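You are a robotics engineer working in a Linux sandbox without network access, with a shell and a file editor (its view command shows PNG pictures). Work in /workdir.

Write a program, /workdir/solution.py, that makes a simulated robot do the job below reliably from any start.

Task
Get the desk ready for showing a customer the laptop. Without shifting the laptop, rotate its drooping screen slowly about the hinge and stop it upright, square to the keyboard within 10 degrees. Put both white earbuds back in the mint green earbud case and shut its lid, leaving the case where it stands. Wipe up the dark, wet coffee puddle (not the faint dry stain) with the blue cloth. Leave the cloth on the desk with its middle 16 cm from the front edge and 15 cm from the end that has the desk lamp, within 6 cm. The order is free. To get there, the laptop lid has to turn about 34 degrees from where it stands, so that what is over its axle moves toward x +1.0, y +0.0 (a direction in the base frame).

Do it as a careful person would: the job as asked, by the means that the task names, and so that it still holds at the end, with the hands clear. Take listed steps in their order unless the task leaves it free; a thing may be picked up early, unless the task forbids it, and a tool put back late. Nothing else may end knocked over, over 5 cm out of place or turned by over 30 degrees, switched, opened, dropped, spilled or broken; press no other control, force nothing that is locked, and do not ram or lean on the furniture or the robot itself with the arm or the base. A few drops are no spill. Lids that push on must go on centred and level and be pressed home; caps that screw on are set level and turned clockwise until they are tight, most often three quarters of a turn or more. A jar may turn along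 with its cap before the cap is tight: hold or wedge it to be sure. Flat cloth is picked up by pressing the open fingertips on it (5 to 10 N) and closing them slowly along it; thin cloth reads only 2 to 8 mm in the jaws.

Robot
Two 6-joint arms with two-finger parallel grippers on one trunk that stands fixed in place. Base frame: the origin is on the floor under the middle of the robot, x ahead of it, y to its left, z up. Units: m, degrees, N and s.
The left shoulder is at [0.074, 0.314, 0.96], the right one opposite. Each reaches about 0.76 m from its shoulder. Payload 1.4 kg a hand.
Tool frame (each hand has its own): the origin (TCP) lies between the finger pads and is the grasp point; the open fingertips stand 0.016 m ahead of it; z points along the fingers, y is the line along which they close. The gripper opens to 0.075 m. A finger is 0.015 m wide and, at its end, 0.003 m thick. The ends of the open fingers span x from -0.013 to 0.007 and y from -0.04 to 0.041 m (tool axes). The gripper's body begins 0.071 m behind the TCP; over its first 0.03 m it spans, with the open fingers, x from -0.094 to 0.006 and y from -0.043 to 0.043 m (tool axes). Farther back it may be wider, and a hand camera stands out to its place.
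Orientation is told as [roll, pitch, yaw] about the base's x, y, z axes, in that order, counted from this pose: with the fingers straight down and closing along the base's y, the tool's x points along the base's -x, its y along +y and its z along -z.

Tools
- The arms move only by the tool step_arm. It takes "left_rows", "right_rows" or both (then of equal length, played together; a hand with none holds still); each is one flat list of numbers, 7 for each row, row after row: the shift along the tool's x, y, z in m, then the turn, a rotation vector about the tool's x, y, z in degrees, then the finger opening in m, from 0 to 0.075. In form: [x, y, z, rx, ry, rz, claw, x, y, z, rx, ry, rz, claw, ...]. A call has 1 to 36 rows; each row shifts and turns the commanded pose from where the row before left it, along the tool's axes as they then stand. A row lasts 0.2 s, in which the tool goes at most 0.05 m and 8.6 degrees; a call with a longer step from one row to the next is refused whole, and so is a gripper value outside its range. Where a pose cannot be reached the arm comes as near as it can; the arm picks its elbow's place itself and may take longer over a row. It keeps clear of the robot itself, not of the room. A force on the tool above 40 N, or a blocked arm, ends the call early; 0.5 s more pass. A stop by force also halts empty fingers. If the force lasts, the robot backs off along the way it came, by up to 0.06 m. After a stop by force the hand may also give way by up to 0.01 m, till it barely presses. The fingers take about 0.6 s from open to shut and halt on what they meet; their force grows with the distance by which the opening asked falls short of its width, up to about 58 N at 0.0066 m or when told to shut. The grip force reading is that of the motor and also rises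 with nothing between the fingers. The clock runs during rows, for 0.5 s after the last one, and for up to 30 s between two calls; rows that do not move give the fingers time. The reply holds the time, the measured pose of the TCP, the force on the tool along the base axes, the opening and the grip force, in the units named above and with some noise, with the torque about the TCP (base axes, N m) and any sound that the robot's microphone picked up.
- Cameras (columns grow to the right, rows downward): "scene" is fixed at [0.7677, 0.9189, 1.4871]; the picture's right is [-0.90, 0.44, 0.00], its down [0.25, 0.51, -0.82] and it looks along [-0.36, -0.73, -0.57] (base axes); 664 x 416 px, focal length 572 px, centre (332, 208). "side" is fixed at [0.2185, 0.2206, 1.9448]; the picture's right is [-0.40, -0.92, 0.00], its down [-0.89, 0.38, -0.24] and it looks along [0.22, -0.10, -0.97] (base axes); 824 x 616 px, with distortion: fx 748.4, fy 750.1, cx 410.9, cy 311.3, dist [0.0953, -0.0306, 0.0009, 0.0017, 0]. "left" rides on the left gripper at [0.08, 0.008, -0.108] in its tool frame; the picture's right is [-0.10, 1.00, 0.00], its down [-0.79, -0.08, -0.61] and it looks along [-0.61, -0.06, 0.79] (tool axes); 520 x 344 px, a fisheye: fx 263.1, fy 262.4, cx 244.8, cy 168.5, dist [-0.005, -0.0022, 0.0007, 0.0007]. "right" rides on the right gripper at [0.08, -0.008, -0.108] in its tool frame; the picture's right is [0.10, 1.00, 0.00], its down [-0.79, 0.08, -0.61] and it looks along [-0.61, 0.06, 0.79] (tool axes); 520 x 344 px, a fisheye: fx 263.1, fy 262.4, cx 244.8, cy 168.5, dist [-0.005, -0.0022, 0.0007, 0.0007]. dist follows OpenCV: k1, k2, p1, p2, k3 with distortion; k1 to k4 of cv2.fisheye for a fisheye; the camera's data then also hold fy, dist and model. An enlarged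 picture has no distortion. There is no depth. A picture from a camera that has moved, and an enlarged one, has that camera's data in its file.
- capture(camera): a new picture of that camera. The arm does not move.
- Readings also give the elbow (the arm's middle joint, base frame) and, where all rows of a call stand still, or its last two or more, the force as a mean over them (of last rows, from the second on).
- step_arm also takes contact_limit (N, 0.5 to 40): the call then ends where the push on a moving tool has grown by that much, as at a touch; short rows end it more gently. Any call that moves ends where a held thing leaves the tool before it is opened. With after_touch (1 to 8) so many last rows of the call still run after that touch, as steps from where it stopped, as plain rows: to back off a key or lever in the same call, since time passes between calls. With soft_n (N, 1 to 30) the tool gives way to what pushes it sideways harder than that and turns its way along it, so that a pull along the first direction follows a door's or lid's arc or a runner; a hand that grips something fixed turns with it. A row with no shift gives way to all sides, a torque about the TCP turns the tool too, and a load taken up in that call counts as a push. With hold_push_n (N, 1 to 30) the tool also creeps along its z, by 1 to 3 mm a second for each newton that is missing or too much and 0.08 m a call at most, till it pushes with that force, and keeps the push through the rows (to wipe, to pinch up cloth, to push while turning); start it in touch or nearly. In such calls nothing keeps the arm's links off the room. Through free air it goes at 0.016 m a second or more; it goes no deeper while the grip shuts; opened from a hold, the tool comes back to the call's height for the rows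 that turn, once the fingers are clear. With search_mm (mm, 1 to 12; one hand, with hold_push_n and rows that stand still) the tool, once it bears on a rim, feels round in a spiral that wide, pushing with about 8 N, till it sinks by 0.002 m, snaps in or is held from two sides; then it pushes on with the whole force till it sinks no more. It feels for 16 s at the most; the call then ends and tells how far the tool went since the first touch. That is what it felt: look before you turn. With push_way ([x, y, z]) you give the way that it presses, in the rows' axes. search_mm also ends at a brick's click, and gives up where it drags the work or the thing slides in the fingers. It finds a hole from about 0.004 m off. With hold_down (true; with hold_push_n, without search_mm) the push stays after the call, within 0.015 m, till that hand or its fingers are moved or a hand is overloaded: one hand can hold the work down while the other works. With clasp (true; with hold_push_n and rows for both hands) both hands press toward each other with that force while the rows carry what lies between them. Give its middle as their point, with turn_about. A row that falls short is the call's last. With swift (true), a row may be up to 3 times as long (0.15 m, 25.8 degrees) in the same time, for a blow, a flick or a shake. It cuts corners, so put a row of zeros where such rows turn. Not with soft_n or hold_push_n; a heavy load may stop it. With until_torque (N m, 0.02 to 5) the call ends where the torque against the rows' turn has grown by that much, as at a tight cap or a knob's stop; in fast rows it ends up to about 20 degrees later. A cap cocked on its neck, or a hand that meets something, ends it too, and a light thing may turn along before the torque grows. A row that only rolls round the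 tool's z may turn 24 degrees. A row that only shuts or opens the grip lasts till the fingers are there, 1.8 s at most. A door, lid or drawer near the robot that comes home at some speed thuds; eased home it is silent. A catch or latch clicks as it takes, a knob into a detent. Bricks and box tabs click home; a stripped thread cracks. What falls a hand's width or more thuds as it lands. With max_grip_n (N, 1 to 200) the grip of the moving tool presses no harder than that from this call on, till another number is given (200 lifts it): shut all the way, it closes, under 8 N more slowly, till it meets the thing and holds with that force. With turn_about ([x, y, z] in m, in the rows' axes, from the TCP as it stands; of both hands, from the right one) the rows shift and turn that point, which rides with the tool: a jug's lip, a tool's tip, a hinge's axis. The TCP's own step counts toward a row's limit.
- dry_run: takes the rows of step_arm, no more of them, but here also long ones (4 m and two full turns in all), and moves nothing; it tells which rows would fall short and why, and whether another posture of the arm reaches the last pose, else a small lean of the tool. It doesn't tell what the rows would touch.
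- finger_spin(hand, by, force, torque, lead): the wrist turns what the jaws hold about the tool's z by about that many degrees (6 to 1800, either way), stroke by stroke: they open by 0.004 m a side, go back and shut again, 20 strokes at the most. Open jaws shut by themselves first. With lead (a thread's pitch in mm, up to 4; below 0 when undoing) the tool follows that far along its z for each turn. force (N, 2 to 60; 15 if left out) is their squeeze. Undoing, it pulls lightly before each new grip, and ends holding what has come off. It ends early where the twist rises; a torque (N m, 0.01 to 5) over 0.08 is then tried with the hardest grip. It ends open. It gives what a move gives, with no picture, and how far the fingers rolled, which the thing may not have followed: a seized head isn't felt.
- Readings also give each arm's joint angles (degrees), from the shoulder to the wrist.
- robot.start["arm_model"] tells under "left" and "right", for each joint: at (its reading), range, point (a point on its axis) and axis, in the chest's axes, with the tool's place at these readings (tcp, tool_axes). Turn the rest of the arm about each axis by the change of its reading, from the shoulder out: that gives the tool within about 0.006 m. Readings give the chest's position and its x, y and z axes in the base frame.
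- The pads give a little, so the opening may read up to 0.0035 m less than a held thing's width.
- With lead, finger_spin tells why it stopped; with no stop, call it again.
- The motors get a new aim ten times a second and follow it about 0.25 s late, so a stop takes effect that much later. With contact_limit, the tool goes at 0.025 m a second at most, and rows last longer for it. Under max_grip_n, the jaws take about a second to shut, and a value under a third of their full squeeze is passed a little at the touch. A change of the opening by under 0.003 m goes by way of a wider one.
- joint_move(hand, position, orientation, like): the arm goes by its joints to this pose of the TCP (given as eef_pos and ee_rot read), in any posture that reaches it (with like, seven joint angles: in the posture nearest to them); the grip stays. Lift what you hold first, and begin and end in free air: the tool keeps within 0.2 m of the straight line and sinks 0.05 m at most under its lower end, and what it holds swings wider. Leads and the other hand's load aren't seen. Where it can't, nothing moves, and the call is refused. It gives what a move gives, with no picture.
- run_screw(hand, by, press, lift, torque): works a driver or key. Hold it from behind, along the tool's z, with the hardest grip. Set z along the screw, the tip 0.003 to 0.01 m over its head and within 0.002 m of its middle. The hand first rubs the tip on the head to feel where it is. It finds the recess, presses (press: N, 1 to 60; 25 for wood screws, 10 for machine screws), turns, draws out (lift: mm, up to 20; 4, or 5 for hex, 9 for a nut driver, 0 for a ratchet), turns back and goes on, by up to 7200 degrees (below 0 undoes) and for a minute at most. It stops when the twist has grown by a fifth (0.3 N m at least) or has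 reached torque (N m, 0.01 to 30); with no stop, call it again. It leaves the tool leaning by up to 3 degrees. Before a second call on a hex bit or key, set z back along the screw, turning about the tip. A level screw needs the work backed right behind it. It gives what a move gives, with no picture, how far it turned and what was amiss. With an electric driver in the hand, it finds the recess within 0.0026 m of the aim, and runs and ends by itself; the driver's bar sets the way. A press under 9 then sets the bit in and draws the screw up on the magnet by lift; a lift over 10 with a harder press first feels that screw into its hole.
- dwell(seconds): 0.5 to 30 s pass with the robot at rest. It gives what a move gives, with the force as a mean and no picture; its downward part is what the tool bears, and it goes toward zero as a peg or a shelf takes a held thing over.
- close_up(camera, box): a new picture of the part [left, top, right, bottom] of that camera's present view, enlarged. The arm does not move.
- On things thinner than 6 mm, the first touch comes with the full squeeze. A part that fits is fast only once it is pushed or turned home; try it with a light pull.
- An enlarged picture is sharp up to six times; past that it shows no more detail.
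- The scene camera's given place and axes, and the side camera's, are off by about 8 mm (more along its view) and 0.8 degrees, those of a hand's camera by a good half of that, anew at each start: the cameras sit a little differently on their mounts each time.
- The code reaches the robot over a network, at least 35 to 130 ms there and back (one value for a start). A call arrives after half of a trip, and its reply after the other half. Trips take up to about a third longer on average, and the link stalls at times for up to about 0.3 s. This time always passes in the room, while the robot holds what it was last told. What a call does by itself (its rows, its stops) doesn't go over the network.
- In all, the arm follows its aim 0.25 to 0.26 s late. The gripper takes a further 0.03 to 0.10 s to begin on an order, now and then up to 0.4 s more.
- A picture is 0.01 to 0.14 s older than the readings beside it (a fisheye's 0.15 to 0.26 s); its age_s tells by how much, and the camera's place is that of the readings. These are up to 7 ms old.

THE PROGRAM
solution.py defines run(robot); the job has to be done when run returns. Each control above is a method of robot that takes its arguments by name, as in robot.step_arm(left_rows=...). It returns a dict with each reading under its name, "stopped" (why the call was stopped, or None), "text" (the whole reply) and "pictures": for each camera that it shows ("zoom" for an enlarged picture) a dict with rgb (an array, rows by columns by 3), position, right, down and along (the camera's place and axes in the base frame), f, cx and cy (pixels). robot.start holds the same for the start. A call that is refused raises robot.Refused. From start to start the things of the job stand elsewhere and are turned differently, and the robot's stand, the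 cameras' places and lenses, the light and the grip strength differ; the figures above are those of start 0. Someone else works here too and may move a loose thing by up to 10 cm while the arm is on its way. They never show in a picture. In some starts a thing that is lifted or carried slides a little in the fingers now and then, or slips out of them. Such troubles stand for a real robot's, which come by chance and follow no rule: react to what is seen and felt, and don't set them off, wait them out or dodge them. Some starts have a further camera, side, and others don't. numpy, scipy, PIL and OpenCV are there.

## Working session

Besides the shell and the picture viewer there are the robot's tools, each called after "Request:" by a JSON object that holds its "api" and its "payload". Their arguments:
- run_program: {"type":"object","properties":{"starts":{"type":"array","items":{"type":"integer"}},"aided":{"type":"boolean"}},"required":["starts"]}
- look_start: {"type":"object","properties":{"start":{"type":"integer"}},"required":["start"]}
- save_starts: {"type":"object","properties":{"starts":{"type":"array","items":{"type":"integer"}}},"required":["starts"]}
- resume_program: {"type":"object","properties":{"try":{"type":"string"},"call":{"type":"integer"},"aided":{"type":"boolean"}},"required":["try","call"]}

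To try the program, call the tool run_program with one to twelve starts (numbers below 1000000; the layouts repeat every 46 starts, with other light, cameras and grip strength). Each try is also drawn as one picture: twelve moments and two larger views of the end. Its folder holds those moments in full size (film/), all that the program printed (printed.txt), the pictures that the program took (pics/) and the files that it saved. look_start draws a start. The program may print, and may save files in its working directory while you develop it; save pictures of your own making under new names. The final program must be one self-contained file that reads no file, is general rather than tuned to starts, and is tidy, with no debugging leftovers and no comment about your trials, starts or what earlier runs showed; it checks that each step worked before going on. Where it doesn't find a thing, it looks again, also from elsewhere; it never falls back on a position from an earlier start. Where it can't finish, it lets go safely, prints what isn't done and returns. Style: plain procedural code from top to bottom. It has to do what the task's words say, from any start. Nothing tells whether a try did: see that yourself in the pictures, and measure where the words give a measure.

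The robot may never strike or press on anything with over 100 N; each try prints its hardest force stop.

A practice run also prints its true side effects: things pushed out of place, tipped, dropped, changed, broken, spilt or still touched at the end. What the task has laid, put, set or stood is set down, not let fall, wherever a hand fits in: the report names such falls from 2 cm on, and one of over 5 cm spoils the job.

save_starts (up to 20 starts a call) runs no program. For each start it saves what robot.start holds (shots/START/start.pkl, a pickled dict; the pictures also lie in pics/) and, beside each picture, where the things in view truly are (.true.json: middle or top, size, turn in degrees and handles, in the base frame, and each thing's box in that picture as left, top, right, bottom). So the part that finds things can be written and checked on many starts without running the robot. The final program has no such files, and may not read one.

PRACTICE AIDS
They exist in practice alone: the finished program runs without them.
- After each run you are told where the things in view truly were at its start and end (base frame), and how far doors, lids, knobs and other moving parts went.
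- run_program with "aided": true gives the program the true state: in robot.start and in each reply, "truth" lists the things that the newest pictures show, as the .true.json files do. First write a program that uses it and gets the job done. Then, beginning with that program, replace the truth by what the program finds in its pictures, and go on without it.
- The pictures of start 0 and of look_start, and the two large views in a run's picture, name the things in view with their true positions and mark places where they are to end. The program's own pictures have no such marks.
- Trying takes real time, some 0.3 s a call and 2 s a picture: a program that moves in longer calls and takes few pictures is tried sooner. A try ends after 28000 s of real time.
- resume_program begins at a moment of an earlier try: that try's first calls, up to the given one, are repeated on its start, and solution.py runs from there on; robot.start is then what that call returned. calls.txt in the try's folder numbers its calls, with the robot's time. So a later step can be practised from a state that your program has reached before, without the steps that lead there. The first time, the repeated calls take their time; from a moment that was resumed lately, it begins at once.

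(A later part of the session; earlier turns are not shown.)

View /workdir/view/a.png

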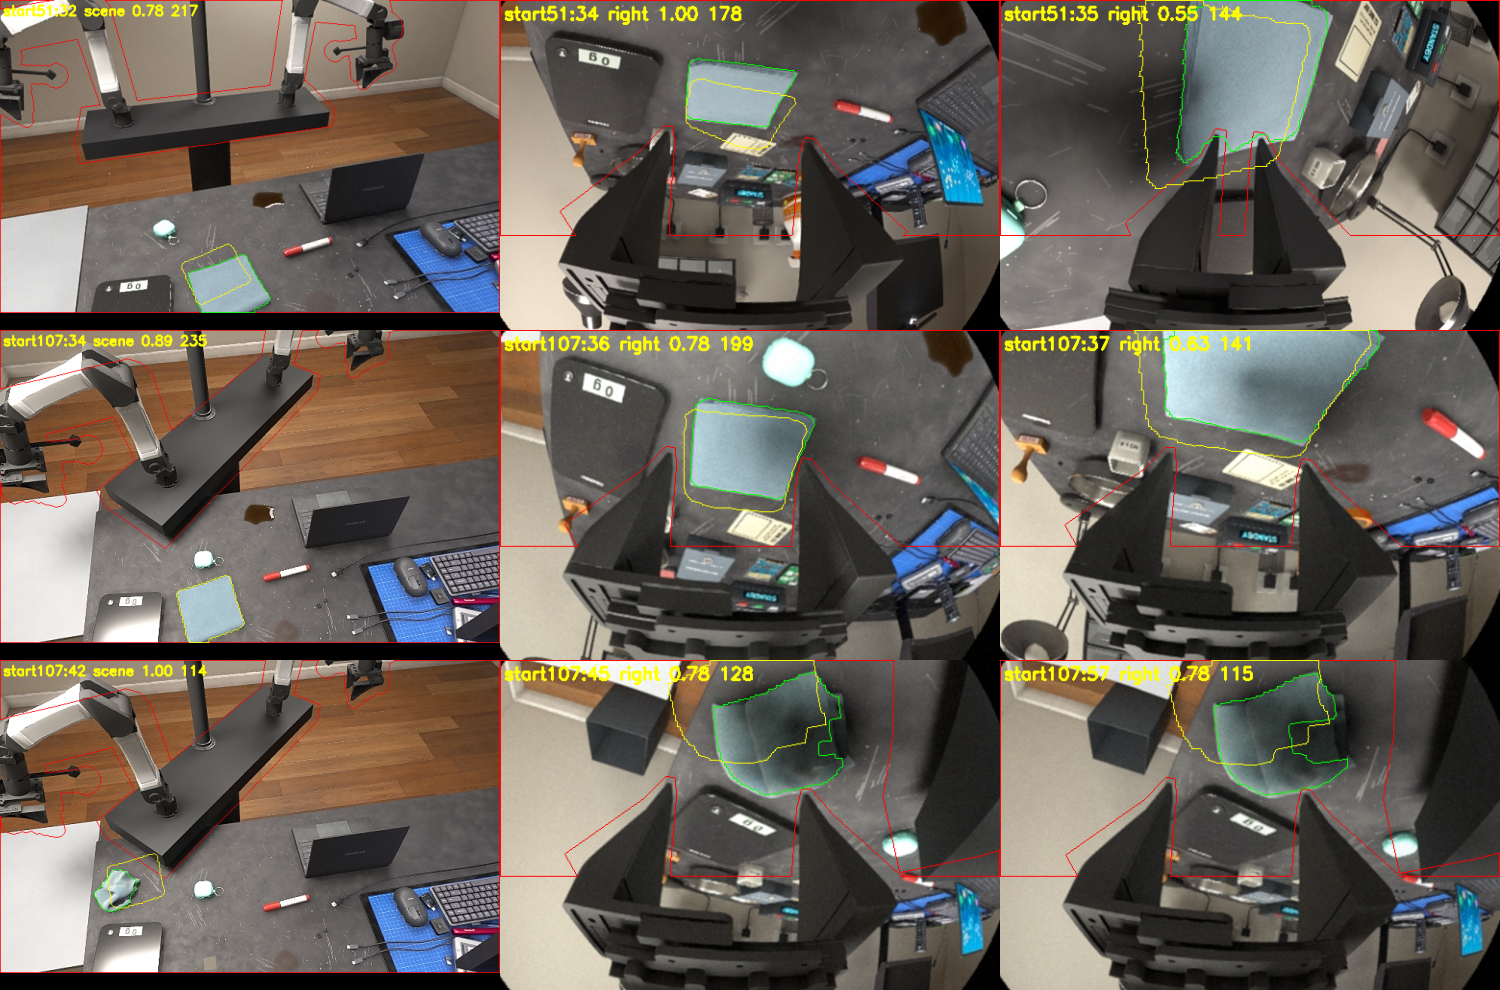

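```bash
cd /workdir && wc -l src/*.py && cat src/10_head.py src/20_arm.py
```

```text
   86 src/10_head.py
  152 src/20_arm.py
  200 src/30_move.py
  137 src/40_sight.py
  436 src/50_find.py
  143 src/60_laptop.py
  296 src/70_buds.py
  213 src/80_cloth.py
   29 src/90_run.py
 1692 total
"""Get the desk ready: laptop screen upright, earbuds in their shut case, puddle wiped, cloth put by."""
import itertools

import cv2
import numpy as np
from scipy import ndimage
from scipy.optimize import least_squares
from scipy.spatial import cKDTree
from scipy.spatial.transform import Rotation

HANDS = ("left", "right")
UP = np.array([0.0, 0.0, 1.0])
DESK_Z = 0.75
OPEN = 0.075

now = {}             # the newest readings
aim = {}             # each hand's wanted pose
sent = {}            # the pose last sent to each hand's motors
pressing = {}        # the force that each hand was last told to exert
jaws = {}            # the opening asked of each gripper
holding = {}         # for a hand that holds something: the pose in which it took it
lenses = {}          # each camera's data
camera_in_hand = {}  # the given place and axes of each hand's camera, in tool axes
mount = {}           # how far each hand's camera truly sits from that place
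world = {}           # the things found so far


class Trouble(Exception):
    """A step could not be finished."""


class Slip(Trouble):
    """What the fingers held has left them."""


# ---------------------------------------------------------------- geometry

def turn(axis, degrees):
    """Rotation matrices about one axis (0, 1, 2 for x, y, z) for any array of angles."""
    a = np.radians(np.asarray(degrees, float))
    i, j = (axis + 1) % 3, (axis + 2) % 3
    R = np.zeros(a.shape + (3, 3))
    R[..., axis, axis] = 1
    R[..., i, i] = R[..., j, j] = np.cos(a)
    R[..., j, i] = np.sin(a)
    R[..., i, j] = -np.sin(a)
    return R


def heading(degrees):
    return turn(2, degrees)[..., 0]


def bearing(v):
    return np.degrees(np.arctan2(v[..., 1], v[..., 0]))


def wrap(degrees, period=360):
    return (degrees + period / 2) % period - period / 2


def apply(R, v):
    return np.einsum("...ij,...j->...i", R, v)


def unit(v):
    return v / np.linalg.norm(v, axis=-1, keepdims=True)


def at_height(p, z):
    return np.array([p[0], p[1], z])


def apart(a, b):
    return float(np.hypot(a[0] - b[0], a[1] - b[1]))


def grid(*ranges):
    """Every combination of the given values, as one flat array for each range."""
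    return [g.ravel().astype(float) for g in np.meshgrid(*ranges, indexing="ij")]


def attitude(azimuth, tilt, lean=0.0):
    """Tool axes: fingers down, tilted toward the azimuth (the camera stays behind), leant to its left."""
    return turn(2, azimuth) @ turn(1, -np.asarray(tilt)) @ turn(0, lean) @ np.diag([-1.0, 1.0, -1.0])


# ---------------------------------------------------------------- the arms' kinematics and room to move

SHOULDER = {"left": np.array([0.06, 0.3, 0.96]), "right": np.array([0.06, -0.3, 0.96])}
SHOULDER_OUT, UPPER_ARM, FOREARM, FOREARM_KINK, WRIST = 0.02, 0.264, 0.2522, 13.76, 0.074
WRIST_TO_TCP = np.array([0.044, 0.0, 0.1663])
JOINT_LOW = np.array([-140, -80, 0, -86, -72, -115])
JOINT_HIGH = np.array([140, 112, 158, 86, 72, 115])
JOINT_STIFFNESS = np.array([80, 80, 80, 10, 10, 10])
JOINT_FRICTION = np.array([0.25, 0.95, 0.55, 0.43, 0.31, 0.3])
BASE_PLATE = (np.array([0.046, 0.0, 0.831]), np.eye(3), np.array([0.122, 0.44, 0.032]))
TIP = np.array([0.0005, 0.0, 0.016])
FINGER_OUTLINE = np.array([(x, y, z) for z, xs, ys in ((0.017, (-0.006, 0.007), (-0.001, 0.004)),
                                                       (-0.008, (-0.035, 0.008), (-0.001, 0.009)),
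                                                       (-0.05, (-0.08, 0.009), (-0.001, 0.03))) for x in xs for y in ys])


def solve_joints(hand, p, R, straightest=1.0):
    """Joint angles for poses, and the degrees left to the nearest limit (below 0: out of reach)."""
    w = p - apply(R, WRIST_TO_TCP) - SHOULDER[hand]
    swing = bearing(w)
    x, z = (apply(turn(2, -swing), np.broadcast_to(R[..., i], w.shape)) for i in (0, 2))
    pitch = np.arctan2(-z[..., 2], z[..., 0])
    level = -turn(1, np.degrees(pitch))[..., 2]
    roll = np.arctan2((x * np.cross(z, level)).sum(-1), (x * level).sum(-1))
    out = np.hypot(w[..., 0], w[..., 1]) - SHOULDER_OUT - WRIST * np.cos(pitch)
    rise = w[..., 2] + WRIST * np.sin(pitch)
    cosine = (out ** 2 + rise ** 2 - UPPER_ARM ** 2 - FOREARM ** 2) / (2 * UPPER_ARM * FOREARM)
    bend = np.arccos(np.clip(cosine, -1, straightest))
    lift = np.arctan2(out, rise) - np.arctan2(FOREARM * np.sin(bend), UPPER_ARM + FOREARM * np.cos(bend))
    nod = pitch - lift - bend + np.radians(90 - FOREARM_KINK)
    q = np.stack([np.radians(swing), lift, bend, nod, np.arcsin(np.clip(z[..., 1], -1, 1)), roll], -1)
    q = np.degrees(q)
    slack = np.minimum(q - JOINT_LOW, JOINT_HIGH - q).min(-1)
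    return q, np.minimum(slack, (0.95 - cosine) * 100)


def arm_shape(hand, q):
    """The TCP, the tool's axes and points along the forearm and wrist for joint angles."""
    plane = turn(2, q[..., 0])
    upper = plane @ turn(1, q[..., 1])
    fore = upper @ turn(1, q[..., 2])
    link = fore @ turn(1, q[..., 3] + FOREARM_KINK - 90)
    elbow = SHOULDER[hand] + SHOULDER_OUT * plane[..., 0] + UPPER_ARM * upper[..., 2]
    wrist = elbow + FOREARM * fore[..., 2]
    centre = wrist + WRIST * link[..., 0]
    R = link @ turn(2, q[..., 4]) @ turn(0, q[..., 5]) @ turn(1, 90)
    links = [elbow + (wrist - elbow) * s for s in (0, 0.33, 0.67, 1)] + [centre, centre + 0.045 * link[..., 2]]
    return centre + apply(R, WRIST_TO_TCP), R, np.stack(links, -2)


def hand_balls(opening):
    """Balls (x, y, z, radius in tool axes) that fill the fingers, and those of the body and camera."""
    blade = [(0.003, 0.013), (-0.004, 0.012), (0.002, 0.001), (-0.013, 0.002), (0.001, -0.012), (-0.023, -0.009),
             (0.0, -0.027), (-0.02, -0.027), (-0.037, -0.023), (-0.058, -0.038)]
    fingers = [(x, side * (opening / 2 + r), z, r) for x, z in blade for side in (-1, 1)
               for r in [0.002 + 0.12 * (0.013 - z)]]
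    body = [(x, side * y, z, r) for x in (-0.008, -0.032, -0.056, -0.081) for side in (-1, 1)
            for y, z, r in ((opening / 2 + 0.014, -0.056, 0.016), (0.028, -0.074, 0.017))]
    body += [(-0.044, 0, -0.105, 0.034), (-0.044, 0, -0.14, 0.034), (-0.085, 0, -0.1, 0.018),
             (0.092, 0, -0.118, 0.021)] + [(x, 0, -0.12, 0.012) for x in (0.005, 0.025, 0.045, 0.065)]
    return np.array(fingers), np.array(body)


def tip_depth(R, opening):
    """How far the lowest corner of the fingertips lies under the TCP."""
    corners = np.array([TIP + [x, y * (opening / 2 + 0.002), 0] for x in (-0.005, 0.005) for y in (-1, 1)])
    return -(R[..., 2, :] @ corners.T).min(-1)


def gap_to_boxes(points, radii, boxes):
    """The smallest gap between balls (second last axis) and boxes given as (middle, axes, half sizes)."""
    gap = np.full(points.shape[:-2], 1.0)
    for middle, axes, half in boxes:
        d = np.abs((points - middle) @ axes) - half
        outside = np.linalg.norm(np.maximum(d, 0), axis=-1) + np.minimum(d.max(-1), 0)
        gap = np.minimum(gap, (outside - radii).min(-1))
    return gap


def placed(balls, p, R):
    return p[..., None, :] + balls[:, :3] @ np.swapaxes(R, -1, -2)


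def other_arm(hand):
    """Boxes round the other arm, as it stands."""
    other = HANDS[hand == "left"]
    (p, R), links = aim[other], arm_shape(other, solve_joints(other, *aim[other])[0])[2]
    return [(c, np.eye(3), np.full(3, 0.05)) for c in links[1:5]] + [(p - 0.06 * R[:, 2], R, np.array([0.11, 0.07, 0.08]))]


def clearance(hand, p, R, opening, touch=(), further=()):
    """The gap between the arm and everything known; the fingers alone may meet the things named in touch."""
    things = obstacles()
    links = arm_shape(hand, solve_joints(hand, p, R)[0])[2]
    p = np.broadcast_to(p, links.shape[:-2] + (3,))
    fingers, body = hand_balls(opening)
    robot_parts = [BASE_PLATE, (SHOULDER[hand] - 0.01 * UP, np.eye(3), np.full(3, 0.045)), *further]
    everything = robot_parts + [box for boxes in things.values() for box in boxes]
    untouchable = robot_parts + [box for name, boxes in things.items() if name not in touch for box in boxes]
    return np.minimum.reduce([gap_to_boxes(placed(fingers, p, R), fingers[:, 3], untouchable),
                              gap_to_boxes(placed(body, p, R), body[:, 3] + 0.004, everything),
                              gap_to_boxes(links, 0.045, everything)])


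def best_pose(hand, points, axes, cost, opening, touch=(), room=0.015, checked=(0, -1)):
    """The cost and index of the best candidate. Each has its axes and, down the first axis, the points to reach;
    at the checked ones it also needs room."""
    slack = solve_joints(hand, points, axes)[1].min(0)
    cost = np.where(slack > 0.5, cost + (np.maximum(6 - slack, 0) / 3) ** 2, np.inf)
    best = (np.inf, 0)
    for some in np.array_split(np.argsort(cost), len(cost) // 400 + 1):
        if cost[some[0]] >= best[0]:
            break
        gap = np.min([clearance(hand, points[i, some], axes[some], opening, touch) for i in checked], 0)
        total = np.where(gap > 0.2 * room, cost[some] + (4 * np.maximum(1 - gap / room, 0)) ** 2, np.inf)
        best = min(best, (total.min(), some[total.argmin()]))
    return best


# ---------------------------------------------------------------- the shapes of the things

LAPTOP_WIDTH, HINGE_Z = 0.275, 0.767
DISPLAY = np.array([(-0.003, -0.133, 0.0), (-0.003, 0.133, 0.0), (-0.179, 0.133, 0.0), (-0.179, -0.133, 0.0)])
TUB_HALF, TUB_RIM_Z, TUB_TO_HINGE, LID_OPEN = 0.025, 0.763, 0.026, 110.0
BUD_Z, BUD_STEM, BUD_OPENING = DESK_Z + 0.0056, 0.022, 0.034
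BUD_HEAD = np.array([0.0069, 0.006, 0.0059])


def lid_axes(yaw, angle):
    """A lid's axes: x from its free edge to the hinge, y along the hinge, z out of its back."""
    return turn(2, yaw) @ turn(1, angle)


def obstacles():
    """Boxes round the things found so far, by name."""
    things = {"desk": [(np.array([0.0, 0.0, DESK_Z - 0.5]), np.eye(3), np.array([3, 3, 0.5]))]}
    if "laptop" in world:
        hinge, yaw, angle = (world["laptop"][k] for k in ("at", "yaw", "angle"))
        axes, half = lid_axes(yaw, angle), LAPTOP_WIDTH / 2 + 0.008
        things["laptop"] = [(hinge - heading(yaw) * 0.09 - 0.008 * UP, turn(2, yaw), np.array([0.105, half, 0.009]))]
        things["screen"] = [(hinge - axes[:, 0] * 0.095, axes, np.array([0.1, half, 0.012]))]
    if "case" in world:
        middle, yaw, angle = (world["case"][k] for k in ("at", "yaw", "angle"))
        axes, hinge = lid_axes(yaw, angle), middle + heading(yaw) * TUB_TO_HINGE
        things["tub"] = [(middle - 0.007 * UP, turn(2, yaw), np.array([TUB_HALF, TUB_HALF, 0.007]))]
        things["ring"] = [(middle - heading(yaw) * 0.04 - 0.009 * UP, turn(2, yaw), np.array([0.016, 0.012, 0.004]))]
        things["lid"] = [(hinge + axes @ [-0.026, 0, 0.006], axes, np.array([0.026, TUB_HALF, 0.006]))]
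    for i, bud in enumerate(world.get("buds", [])):
        things[i] = [(bud["at"] + heading(bud["yaw"]) * 0.008, turn(2, bud["yaw"]), np.array([0.014, 0.006, 0.006]))]
    return things
```

```bash
cd /workdir && cat src/30_move.py src/40_sight.py
```

```text
# ---------------------------------------------------------------- moving

def measured(hand):
    R = Rotation.from_euler("xyz", now[hand + "_ee_rot"], degrees=True).as_matrix()
    return np.array(now[hand + "_eef_pos"]), R @ attitude(0, 0)


def send(robot, hand, joints, opening=None, **options):
    """Play a row for each set of joint angles, or several where one would be too long."""
    if opening is not None:
        jaws[hand] = opening
    before, steps = solve_joints(hand, *sent[hand])[0], []
    for q in joints:
        p, R, _ = arm_shape(hand, np.array([before, q]))
        size = max(np.linalg.norm(p[1] - p[0]) / 0.044, Rotation.from_matrix(R[0].T @ R[1]).magnitude() / np.radians(7.8))
        steps += list(np.linspace(before, q, int(size) + 2)[1:])
        before = q
    points, axes, _ = arm_shape(hand, np.array(steps))
    for first in range(0, len(points), 36):
        rows = []
        for p, R in zip(points[first:first + 36], axes[first:first + 36]):
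            p0, R0 = sent[hand]
            rows += [*(R0.T @ (p - p0)), *Rotation.from_matrix(R0.T @ R).as_rotvec(degrees=True), jaws[hand]]
            sent[hand] = (p, R)
        now.update(robot.step_arm(**{hand + "_rows": [float(v) for v in rows]}, **options))
        if now["stopped"]:
            aim[hand] = sent[hand] = measured(hand)
            pressing[hand] = np.zeros(3)
            if "left the tool" in now["stopped"]:
                raise Slip("what the %s hand held slipped out" % hand)
            raise Trouble("the %s arm stopped early (%s)" % (hand, now["stopped"]))


def give_under(hand, q, force):
    """The degrees by which the soft joints give while the tool pushes with a force."""
    moved = arm_shape(hand, q + 0.01 * np.eye(6))[0] - arm_shape(hand, q)[0]
    return np.degrees(moved / np.radians(0.01) @ force / JOINT_STIFFNESS)


def follow(robot, hand, points, axes, force=np.zeros(3), **options):
    """Lead the tool through poses, with the command ahead by the joints' friction and by the force to exert."""
    before = solve_joints(hand, *measured(hand))[0]
    lead = solve_joints(hand, *sent[hand])[0] - before
    joints = []
    for p, R, push in zip(points, axes, np.broadcast_to(force, np.shape(points))):
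        q = solve_joints(hand, p, R)[0]
        lead = np.clip(lead + 3 * (q - before), -JOINT_FRICTION, JOINT_FRICTION)
        joints.append(q + lead + give_under(hand, q, push))
        before = q
    aim[hand], pressing[hand] = (points[-1], axes[-1]), push
    send(robot, hand, joints, **options)


def slide(robot, hand, p, R=None, step=0.012, rest=0, force=np.zeros(3), **options):
    """Move along a straight line while the force changes gradually, then stand still for some rows."""
    (p0, R0), force0 = aim[hand], pressing.get(hand, np.zeros(3))
    twist = np.zeros(3) if R is None else Rotation.from_matrix(R @ R0.T).as_rotvec()
    way = np.linalg.norm(p - p0) + 0.002 * np.linalg.norm(force - force0)
    count = int(np.ceil(max(way / step, np.degrees(np.linalg.norm(twist)) / 5, 1)))
    share = np.minimum(np.arange(1, count + rest + 1) / count, 1)[:, None]
    follow(robot, hand, p0 + share * (p - p0), Rotation.from_rotvec(share * twist).as_matrix() @ R0,
           force0 + share * (force - force0), **options)


def shift(robot, hand, by, **options):
    slide(robot, hand, aim[hand][0] + by, **options)


def touch_down(robot, hand, p, R, newtons):
    """Land gently, going deeper till something bears the push. Returns p at the height of that touch."""
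    for _ in range(4):
        slide(robot, hand, p, R, step=0.003, rest=1, force=-newtons * UP)
        sunk, p = p[2] - measured(hand)[0][2], at_height(p, measured(hand)[0][2])
        if sunk < 0.0005 * newtons:
            break
    return p


def set_jaws(robot, hand, opening, rows=3, **options):
    """Open or shut the fingers with the arm at rest, and return the opening that they reach."""
    send(robot, hand, [solve_joints(hand, *sent[hand])[0]] * rows, opening, **options)
    return now[hand + "_gripper_width"]


def settle(robot, hand, within=0.0012):
    """Work against friction until the reading shows the TCP at its aim."""
    p, R = aim[hand]
    wanted = solve_joints(hand, p, R)[0]
    for _ in range(5):
        if np.linalg.norm(measured(hand)[0] - p) < within:
            return
        q = solve_joints(hand, *measured(hand))[0]
        miss, lead = wanted - q, solve_joints(hand, *sent[hand])[0] - q
        lead = np.where(lead * np.sign(miss) > 0.7 * JOINT_FRICTION, lead,
                        np.clip(lead + 6 * miss, -0.7 * JOINT_FRICTION, 0.7 * JOINT_FRICTION))
        send(robot, hand, [wanted + np.clip(lead, -2 * JOINT_FRICTION, 2 * JOINT_FRICTION)] * 2)


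def nearest_joints(hand, p, R):
    return np.clip(solve_joints(hand, p, R, 0.96)[0], JOINT_LOW, JOINT_HIGH)


def trace(hand, waypoints, count=30):
    """Poses along straight lines in joint space."""
    q = np.vstack([np.linspace(a, b, count) for a, b in zip(waypoints, waypoints[1:])])
    p, R, _ = arm_shape(hand, q)
    twist = np.linalg.norm(Rotation.from_matrix(R[1:] @ R[:-1].transpose(0, 2, 1)).as_rotvec(), axis=1)
    way = np.maximum(np.linalg.norm(np.diff(p, axis=0), axis=1), 0.25 * twist)
    return q, p, R, np.concatenate([[0], np.cumsum(way + 1e-9)])


def plan_way(hand, p, R, opening, room, rise):
    """The lowest, most direct joint path to a pose that keeps clear of everything known."""
    p0, R0 = aim[hand]
    q0, q1 = solve_joints(hand, p0, R0)[0], nearest_joints(hand, p, R)
    if np.linalg.norm(arm_shape(hand, q1)[0] - p) > 0.005:
        raise Trouble("the %s arm does not reach far enough" % hand)
    heights = [h for h in (0, 0.02, 0.045, 0.08, 0.13, 0.2) if h >= rise]
    detours = [np.zeros(3)] + [r * heading(a) for r in (0.06, 0.12, 0.2) for a in range(0, 360, 60)]
    options = sorted(itertools.product(heights, heights, detours),
                     key=lambda o: o[0] + o[1] + 0.5 * max(o[0], o[1]) + 0.6 * np.linalg.norm(o[2]))
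    best, best_lack = None, np.inf
    for up0, up1, detour in options:
        a, b = nearest_joints(hand, p0 + up0 * UP, R0), nearest_joints(hand, p + up1 * UP, R)
        middle, middle_axes, _ = arm_shape(hand, (a + b) / 2)
        waypoints = [q0, a, nearest_joints(hand, middle + detour, middle_axes), b, q1]
        _, points, axes, way = trace(hand, waypoints, 14)
        gap = clearance(hand, points, axes, opening, further=other_arm(hand))
        needed = np.minimum(room, np.minimum(gap[0] + 0.15 * way, gap[-1] + 0.15 * (way[-1] - way)) - 0.002)
        lack = (needed - gap).max()
        if lack < best_lack:
            best, best_lack = waypoints, lack
        if lack <= 0:
            break
    if best_lack > 0.6 * room:
        raise Trouble("no clear way for the %s arm" % hand)
    return best


def travel(robot, hand, p, R, opening=None, step=0.032, room=0.03, rise=0.0):
    """Go to a pose through free air, easing in and out."""
    widest = max(jaws[hand], opening or 0, now[hand + "_gripper_width"])
    q, _, _, way = trace(hand, plan_way(hand, p, R, widest, room, rise))
    count = int(np.ceil(way[-1] / step * 1.25)) + 1
    pace = np.minimum(np.minimum(np.arange(1, count + 1), np.arange(count, 0, -1)), 1 + count / 8)
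    marks = np.cumsum(pace) / pace.sum() * way[-1]
    points, axes, _ = arm_shape(hand, np.stack([np.interp(marks, way, joint) for joint in q.T], -1))
    follow(robot, hand, points, axes, opening=opening)


def posture(hand, swing, reach, z, tilt):
    """A pose in the arm's own upright plane."""
    return at_height(SHOULDER[hand] + reach * heading(swing), z), attitude(swing, tilt)


def park(robot, hand):
    """Put an arm aside, where it neither hides the work nor is in the other's way."""
    p, R = posture(hand, world["desk"]["yaw"] + (80 if hand == "left" else -80), 0.28, 0.96, 10)
    if hand not in holding and np.linalg.norm(aim[hand][0] - p) > 0.01:
        travel(robot, hand, p, R, OPEN, room=0.05)


def make_room(robot, hand):
    park(robot, HANDS[hand == "left"])


def overlook(robot, hand, point, height, blind_side=np.zeros(3)):
    """Hold a hand at some height with its fingers pointing at a place, and its camera off that place's blind side
    if possible. Returns whether it could."""
    make_room(robot, hand)
    swing, tilt = grid(np.arange(-90, 91, 15), np.arange(-20, 51, 5))
    R = attitude(bearing(point - SHOULDER[hand]) + swing, tilt)
    p = point + R[:, :, 2] * height / R[:, 2:, 2]
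    behind = unit(p + apply(R, camera_in_hand[hand][0]) - point) @ blind_side
    cost = (swing / 60) ** 2 + (tilt / 20) ** 2 + (np.maximum(behind - 0.1, 0) / 0.08) ** 2
    cost, k = best_pose(hand, p[None], R, cost, OPEN, room=0.04)
    if np.isfinite(cost):
        travel(robot, hand, p[k], R[k], OPEN, room=0.045)
    return np.isfinite(cost)


def set_down(robot, hand, p, R):
    """Lower what a hand holds to a pose at the desk, and let it go."""
    travel(robot, hand, p + max(aim[hand][0][2] - p[2], 0.03) * UP, R, room=0.02)
    slide(robot, hand, p + 0.003 * UP, R, step=0.008)
    set_jaws(robot, hand, now[hand + "_gripper_width"] + 0.02)
    del holding[hand]
    shift(robot, hand, 0.06 * UP)


def let_go(robot):
    """Put back whatever the hands still hold, and lift them clear of the desk."""
    for hand in HANDS:
        if hand in holding and now[hand + "_gripper_width"] > 0.0015:
            set_down(robot, hand, *holding[hand])
        holding.pop(hand, None)
        p, R = aim[hand]
        if p[2] < DESK_Z + 0.09:
            slide(robot, hand, at_height(p, DESK_Z + 0.09), R, step=0.008)


# ---------------------------------------------------------------- pictures

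def project(view, points, widest=1.0):
    """Pixel positions of points; far outside the picture for those that the camera cannot see."""
    x, y, z = np.moveaxis((points - view["position"]) @ view["axes"], -1, 0)
    k = view.get("dist", np.zeros(5))
    if view.get("model") == "fisheye":
        r = np.hypot(x, y) + 1e-9
        angle = np.arctan2(r, z)
        scale = angle * np.polyval([k[3], k[2], k[1], k[0], 1], angle ** 2) / r
        a, b, visible = x * scale, y * scale, angle < widest
    else:
        a, b = x / np.maximum(z, 1e-3), y / np.maximum(z, 1e-3)
        r2 = a * a + b * b
        scale, visible = np.polyval([k[4], k[1], k[0], 1], r2), (z > 1e-3) & (r2 < 1.2)
        a, b = (a * scale + 2 * k[2] * a * b + k[3] * (r2 + 2 * a * a),
                b * scale + 2 * k[3] * a * b + k[2] * (r2 + 2 * b * b))
    pixels = np.stack([view["f"] * a + view["cx"], view.get("fy", view["f"]) * b + view["cy"]], -1)
    return np.where(visible[..., None], pixels, -9999.0)


def rays(view, pixels):
    """Unit directions in which pixels look."""
    K = np.array([[view["f"], 0, view["cx"]], [0, view.get("fy", view["f"]), view["cy"]], [0, 0, 1.0]])
    undistort = cv2.fisheye.undistortPoints if view.get("model") == "fisheye" else cv2.undistortPoints
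    flat = undistort(np.array(pixels, float).reshape(-1, 1, 2), K, np.array(view.get("dist", np.zeros(5)), float))
    d = np.column_stack([flat[:, 0], np.ones(len(flat))]) @ view["axes"].T
    return d / np.linalg.norm(d, axis=1, keepdims=True)


def on_level(eye, point, z):
    """Where the line of sight from the eye through a point meets a height."""
    return eye + (point - eye) * (z - eye[2]) / (point[..., 2:] - eye[2])


def box_corners(middle, axes, half):
    return middle + (np.array(list(itertools.product((-1, 1), repeat=3))) * half) @ axes.T


def cover(mask, view, points):
    """Mark the outline of a convex body in a mask."""
    pixels = project(view, points, 1.5)
    pixels = pixels[pixels[:, 0] > -9999]
    if len(pixels) > 2:
        cv2.fillConvexPoly(mask, cv2.convexHull(np.round(pixels).astype(np.int32)), 1)


def own_parts(view):
    """The pixels in which the robot sees itself."""
    mask = np.zeros(view["rgb"].shape[:2], np.uint8)
    ring = heading(np.arange(0, 360, 30)) @ view["axes"].T
    for x, y in zip(*grid([-0.085, 0, 0.085], np.linspace(-0.405, 0.405, 11))):
        cover(mask, view, box_corners(BASE_PLATE[0] + [x, y, 0], np.eye(3), np.array([0.044, 0.043, 0.037])))
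    for hand in HANDS:
        p, R = measured(hand)
        fingers, body = hand_balls(now[hand + "_gripper_width"])
        if hand == view["camera"]:
            for side in (-1, 1):
                shape = FINGER_OUTLINE + [0, now[hand + "_gripper_width"] / 2, 0]
                for part in (shape[:8], shape[4:]):
                    cover(mask, view, p + (part * [1, side, 1]) @ R.T)
            if hand in holding:
                cover(mask, view, box_corners(p + R @ [0, 0, 0.011], R, np.array([0.024, 0.008, 0.008])))
            mask[max(int(project(view, p + R @ [0.007, 0, -0.05])[1]), 0):] = 1
            continue
        links = np.vstack([SHOULDER[hand] - 0.05 * UP, arm_shape(hand, solve_joints(hand, p, R)[0])[2]])
        for a, b in zip(links, links[1:]):
            cover(mask, view, np.vstack([a + 0.06 * ring, b + 0.06 * ring]))
        for ball in np.vstack([fingers, body]):
            cover(mask, view, p + R @ ball[:3] + (ball[3] + 0.015) * ring)
    return mask


def lens_axes(picture):
    return np.column_stack([picture[k] for k in ("right", "down", "along")])


def read_picture(camera, picture):
    """A view: the camera's data, and for each pixel its brightness and colour against the grey desk."""
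    view = dict(picture, camera=camera, axes=lens_axes(picture))
    view["position"] = np.array(picture["position"], float)
    if camera in HANDS:
        view["hand"] = (*measured(camera), now[camera + "_gripper_width"])
        view["position"] += view["hand"][1] @ mount.get(camera, np.zeros(3))
    view["clear"] = 1 - own_parts(view)
    rgb = picture["rgb"].astype(np.float32) + 3
    level = rgb.mean(-1)
    grey = (np.ptp(rgb, axis=-1) < 0.16 * level) & (level > 45) & (level < 190) & (view["clear"] > 0)
    rgb /= np.median(rgb[grey], 0) if grey.any() else 100
    level = rgb.mean(-1)
    red, blue = ((rgb[..., i] - rgb[..., 1]) / (level + 0.04) for i in (0, 2))
    view["layers"] = np.dstack([level, red, blue, view["clear"]]).astype(np.float32)
    return view


def capture(robot, camera):
    lenses[camera] = robot.capture(camera=camera)["pictures"][camera]
    return read_picture(camera, lenses[camera])


def close_up(robot, camera, at, half):
    """An enlarged view of the surroundings of a point, or None where the camera does not look that way."""
    lens = dict(lenses[camera], axes=lens_axes(lenses[camera]))
    if camera in HANDS:
        p, R = measured(camera)
        lens.update(position=p + R @ camera_in_hand[camera][0], axes=R @ camera_in_hand[camera][1])
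    size = np.array(lens["rgb"].shape[1::-1])
    middle = project(lens, at)
    if not np.all((middle > 0) & (middle < size)):
        return None
    shape = np.ones(2) if camera in HANDS else size / size[1]
    reach = shape * min(half * lens["f"] / np.linalg.norm(at - lens["position"]), size[1] / 2 - 1)
    middle = np.clip(middle, reach, size - reach)
    reply = robot.close_up(camera=camera, box=[int(v) for v in (*(middle - reach), *(middle + reach))])
    return read_picture(camera, reply["pictures"]["zoom"])


def sample(view, points):
    """Brightness, redness, blueness and whether the sight is clear, at points in space."""
    pixels = project(view, points).astype(np.float32)
    flat = pixels.reshape(-1, pixels.shape[-2], 2)
    values = cv2.remap(view["layers"], flat[..., 0], flat[..., 1], cv2.INTER_LINEAR).reshape(pixels.shape[:-1] + (4,))
    return values[..., 0], values[..., 1], values[..., 2], values[..., 3] > 0.99


def level_points(origin, yaw, xs, ys, z=DESK_Z):
    """A level grid of points, with rows along the yaw and columns to its left."""
    return at_height(origin, z) + xs[:, None, None] * heading(yaw) + ys[None, :, None] * heading(yaw + 90)


def blobs(mask, least):
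    """The connected parts of a mask that have some least number of pixels, largest first."""
    count, labels, stats, _ = cv2.connectedComponentsWithStats(mask.astype(np.uint8))
    areas = stats[:, cv2.CC_STAT_AREA]
    return [labels == i for i in sorted(range(1, count), key=lambda i: -areas[i]) if areas[i] >= least]
```

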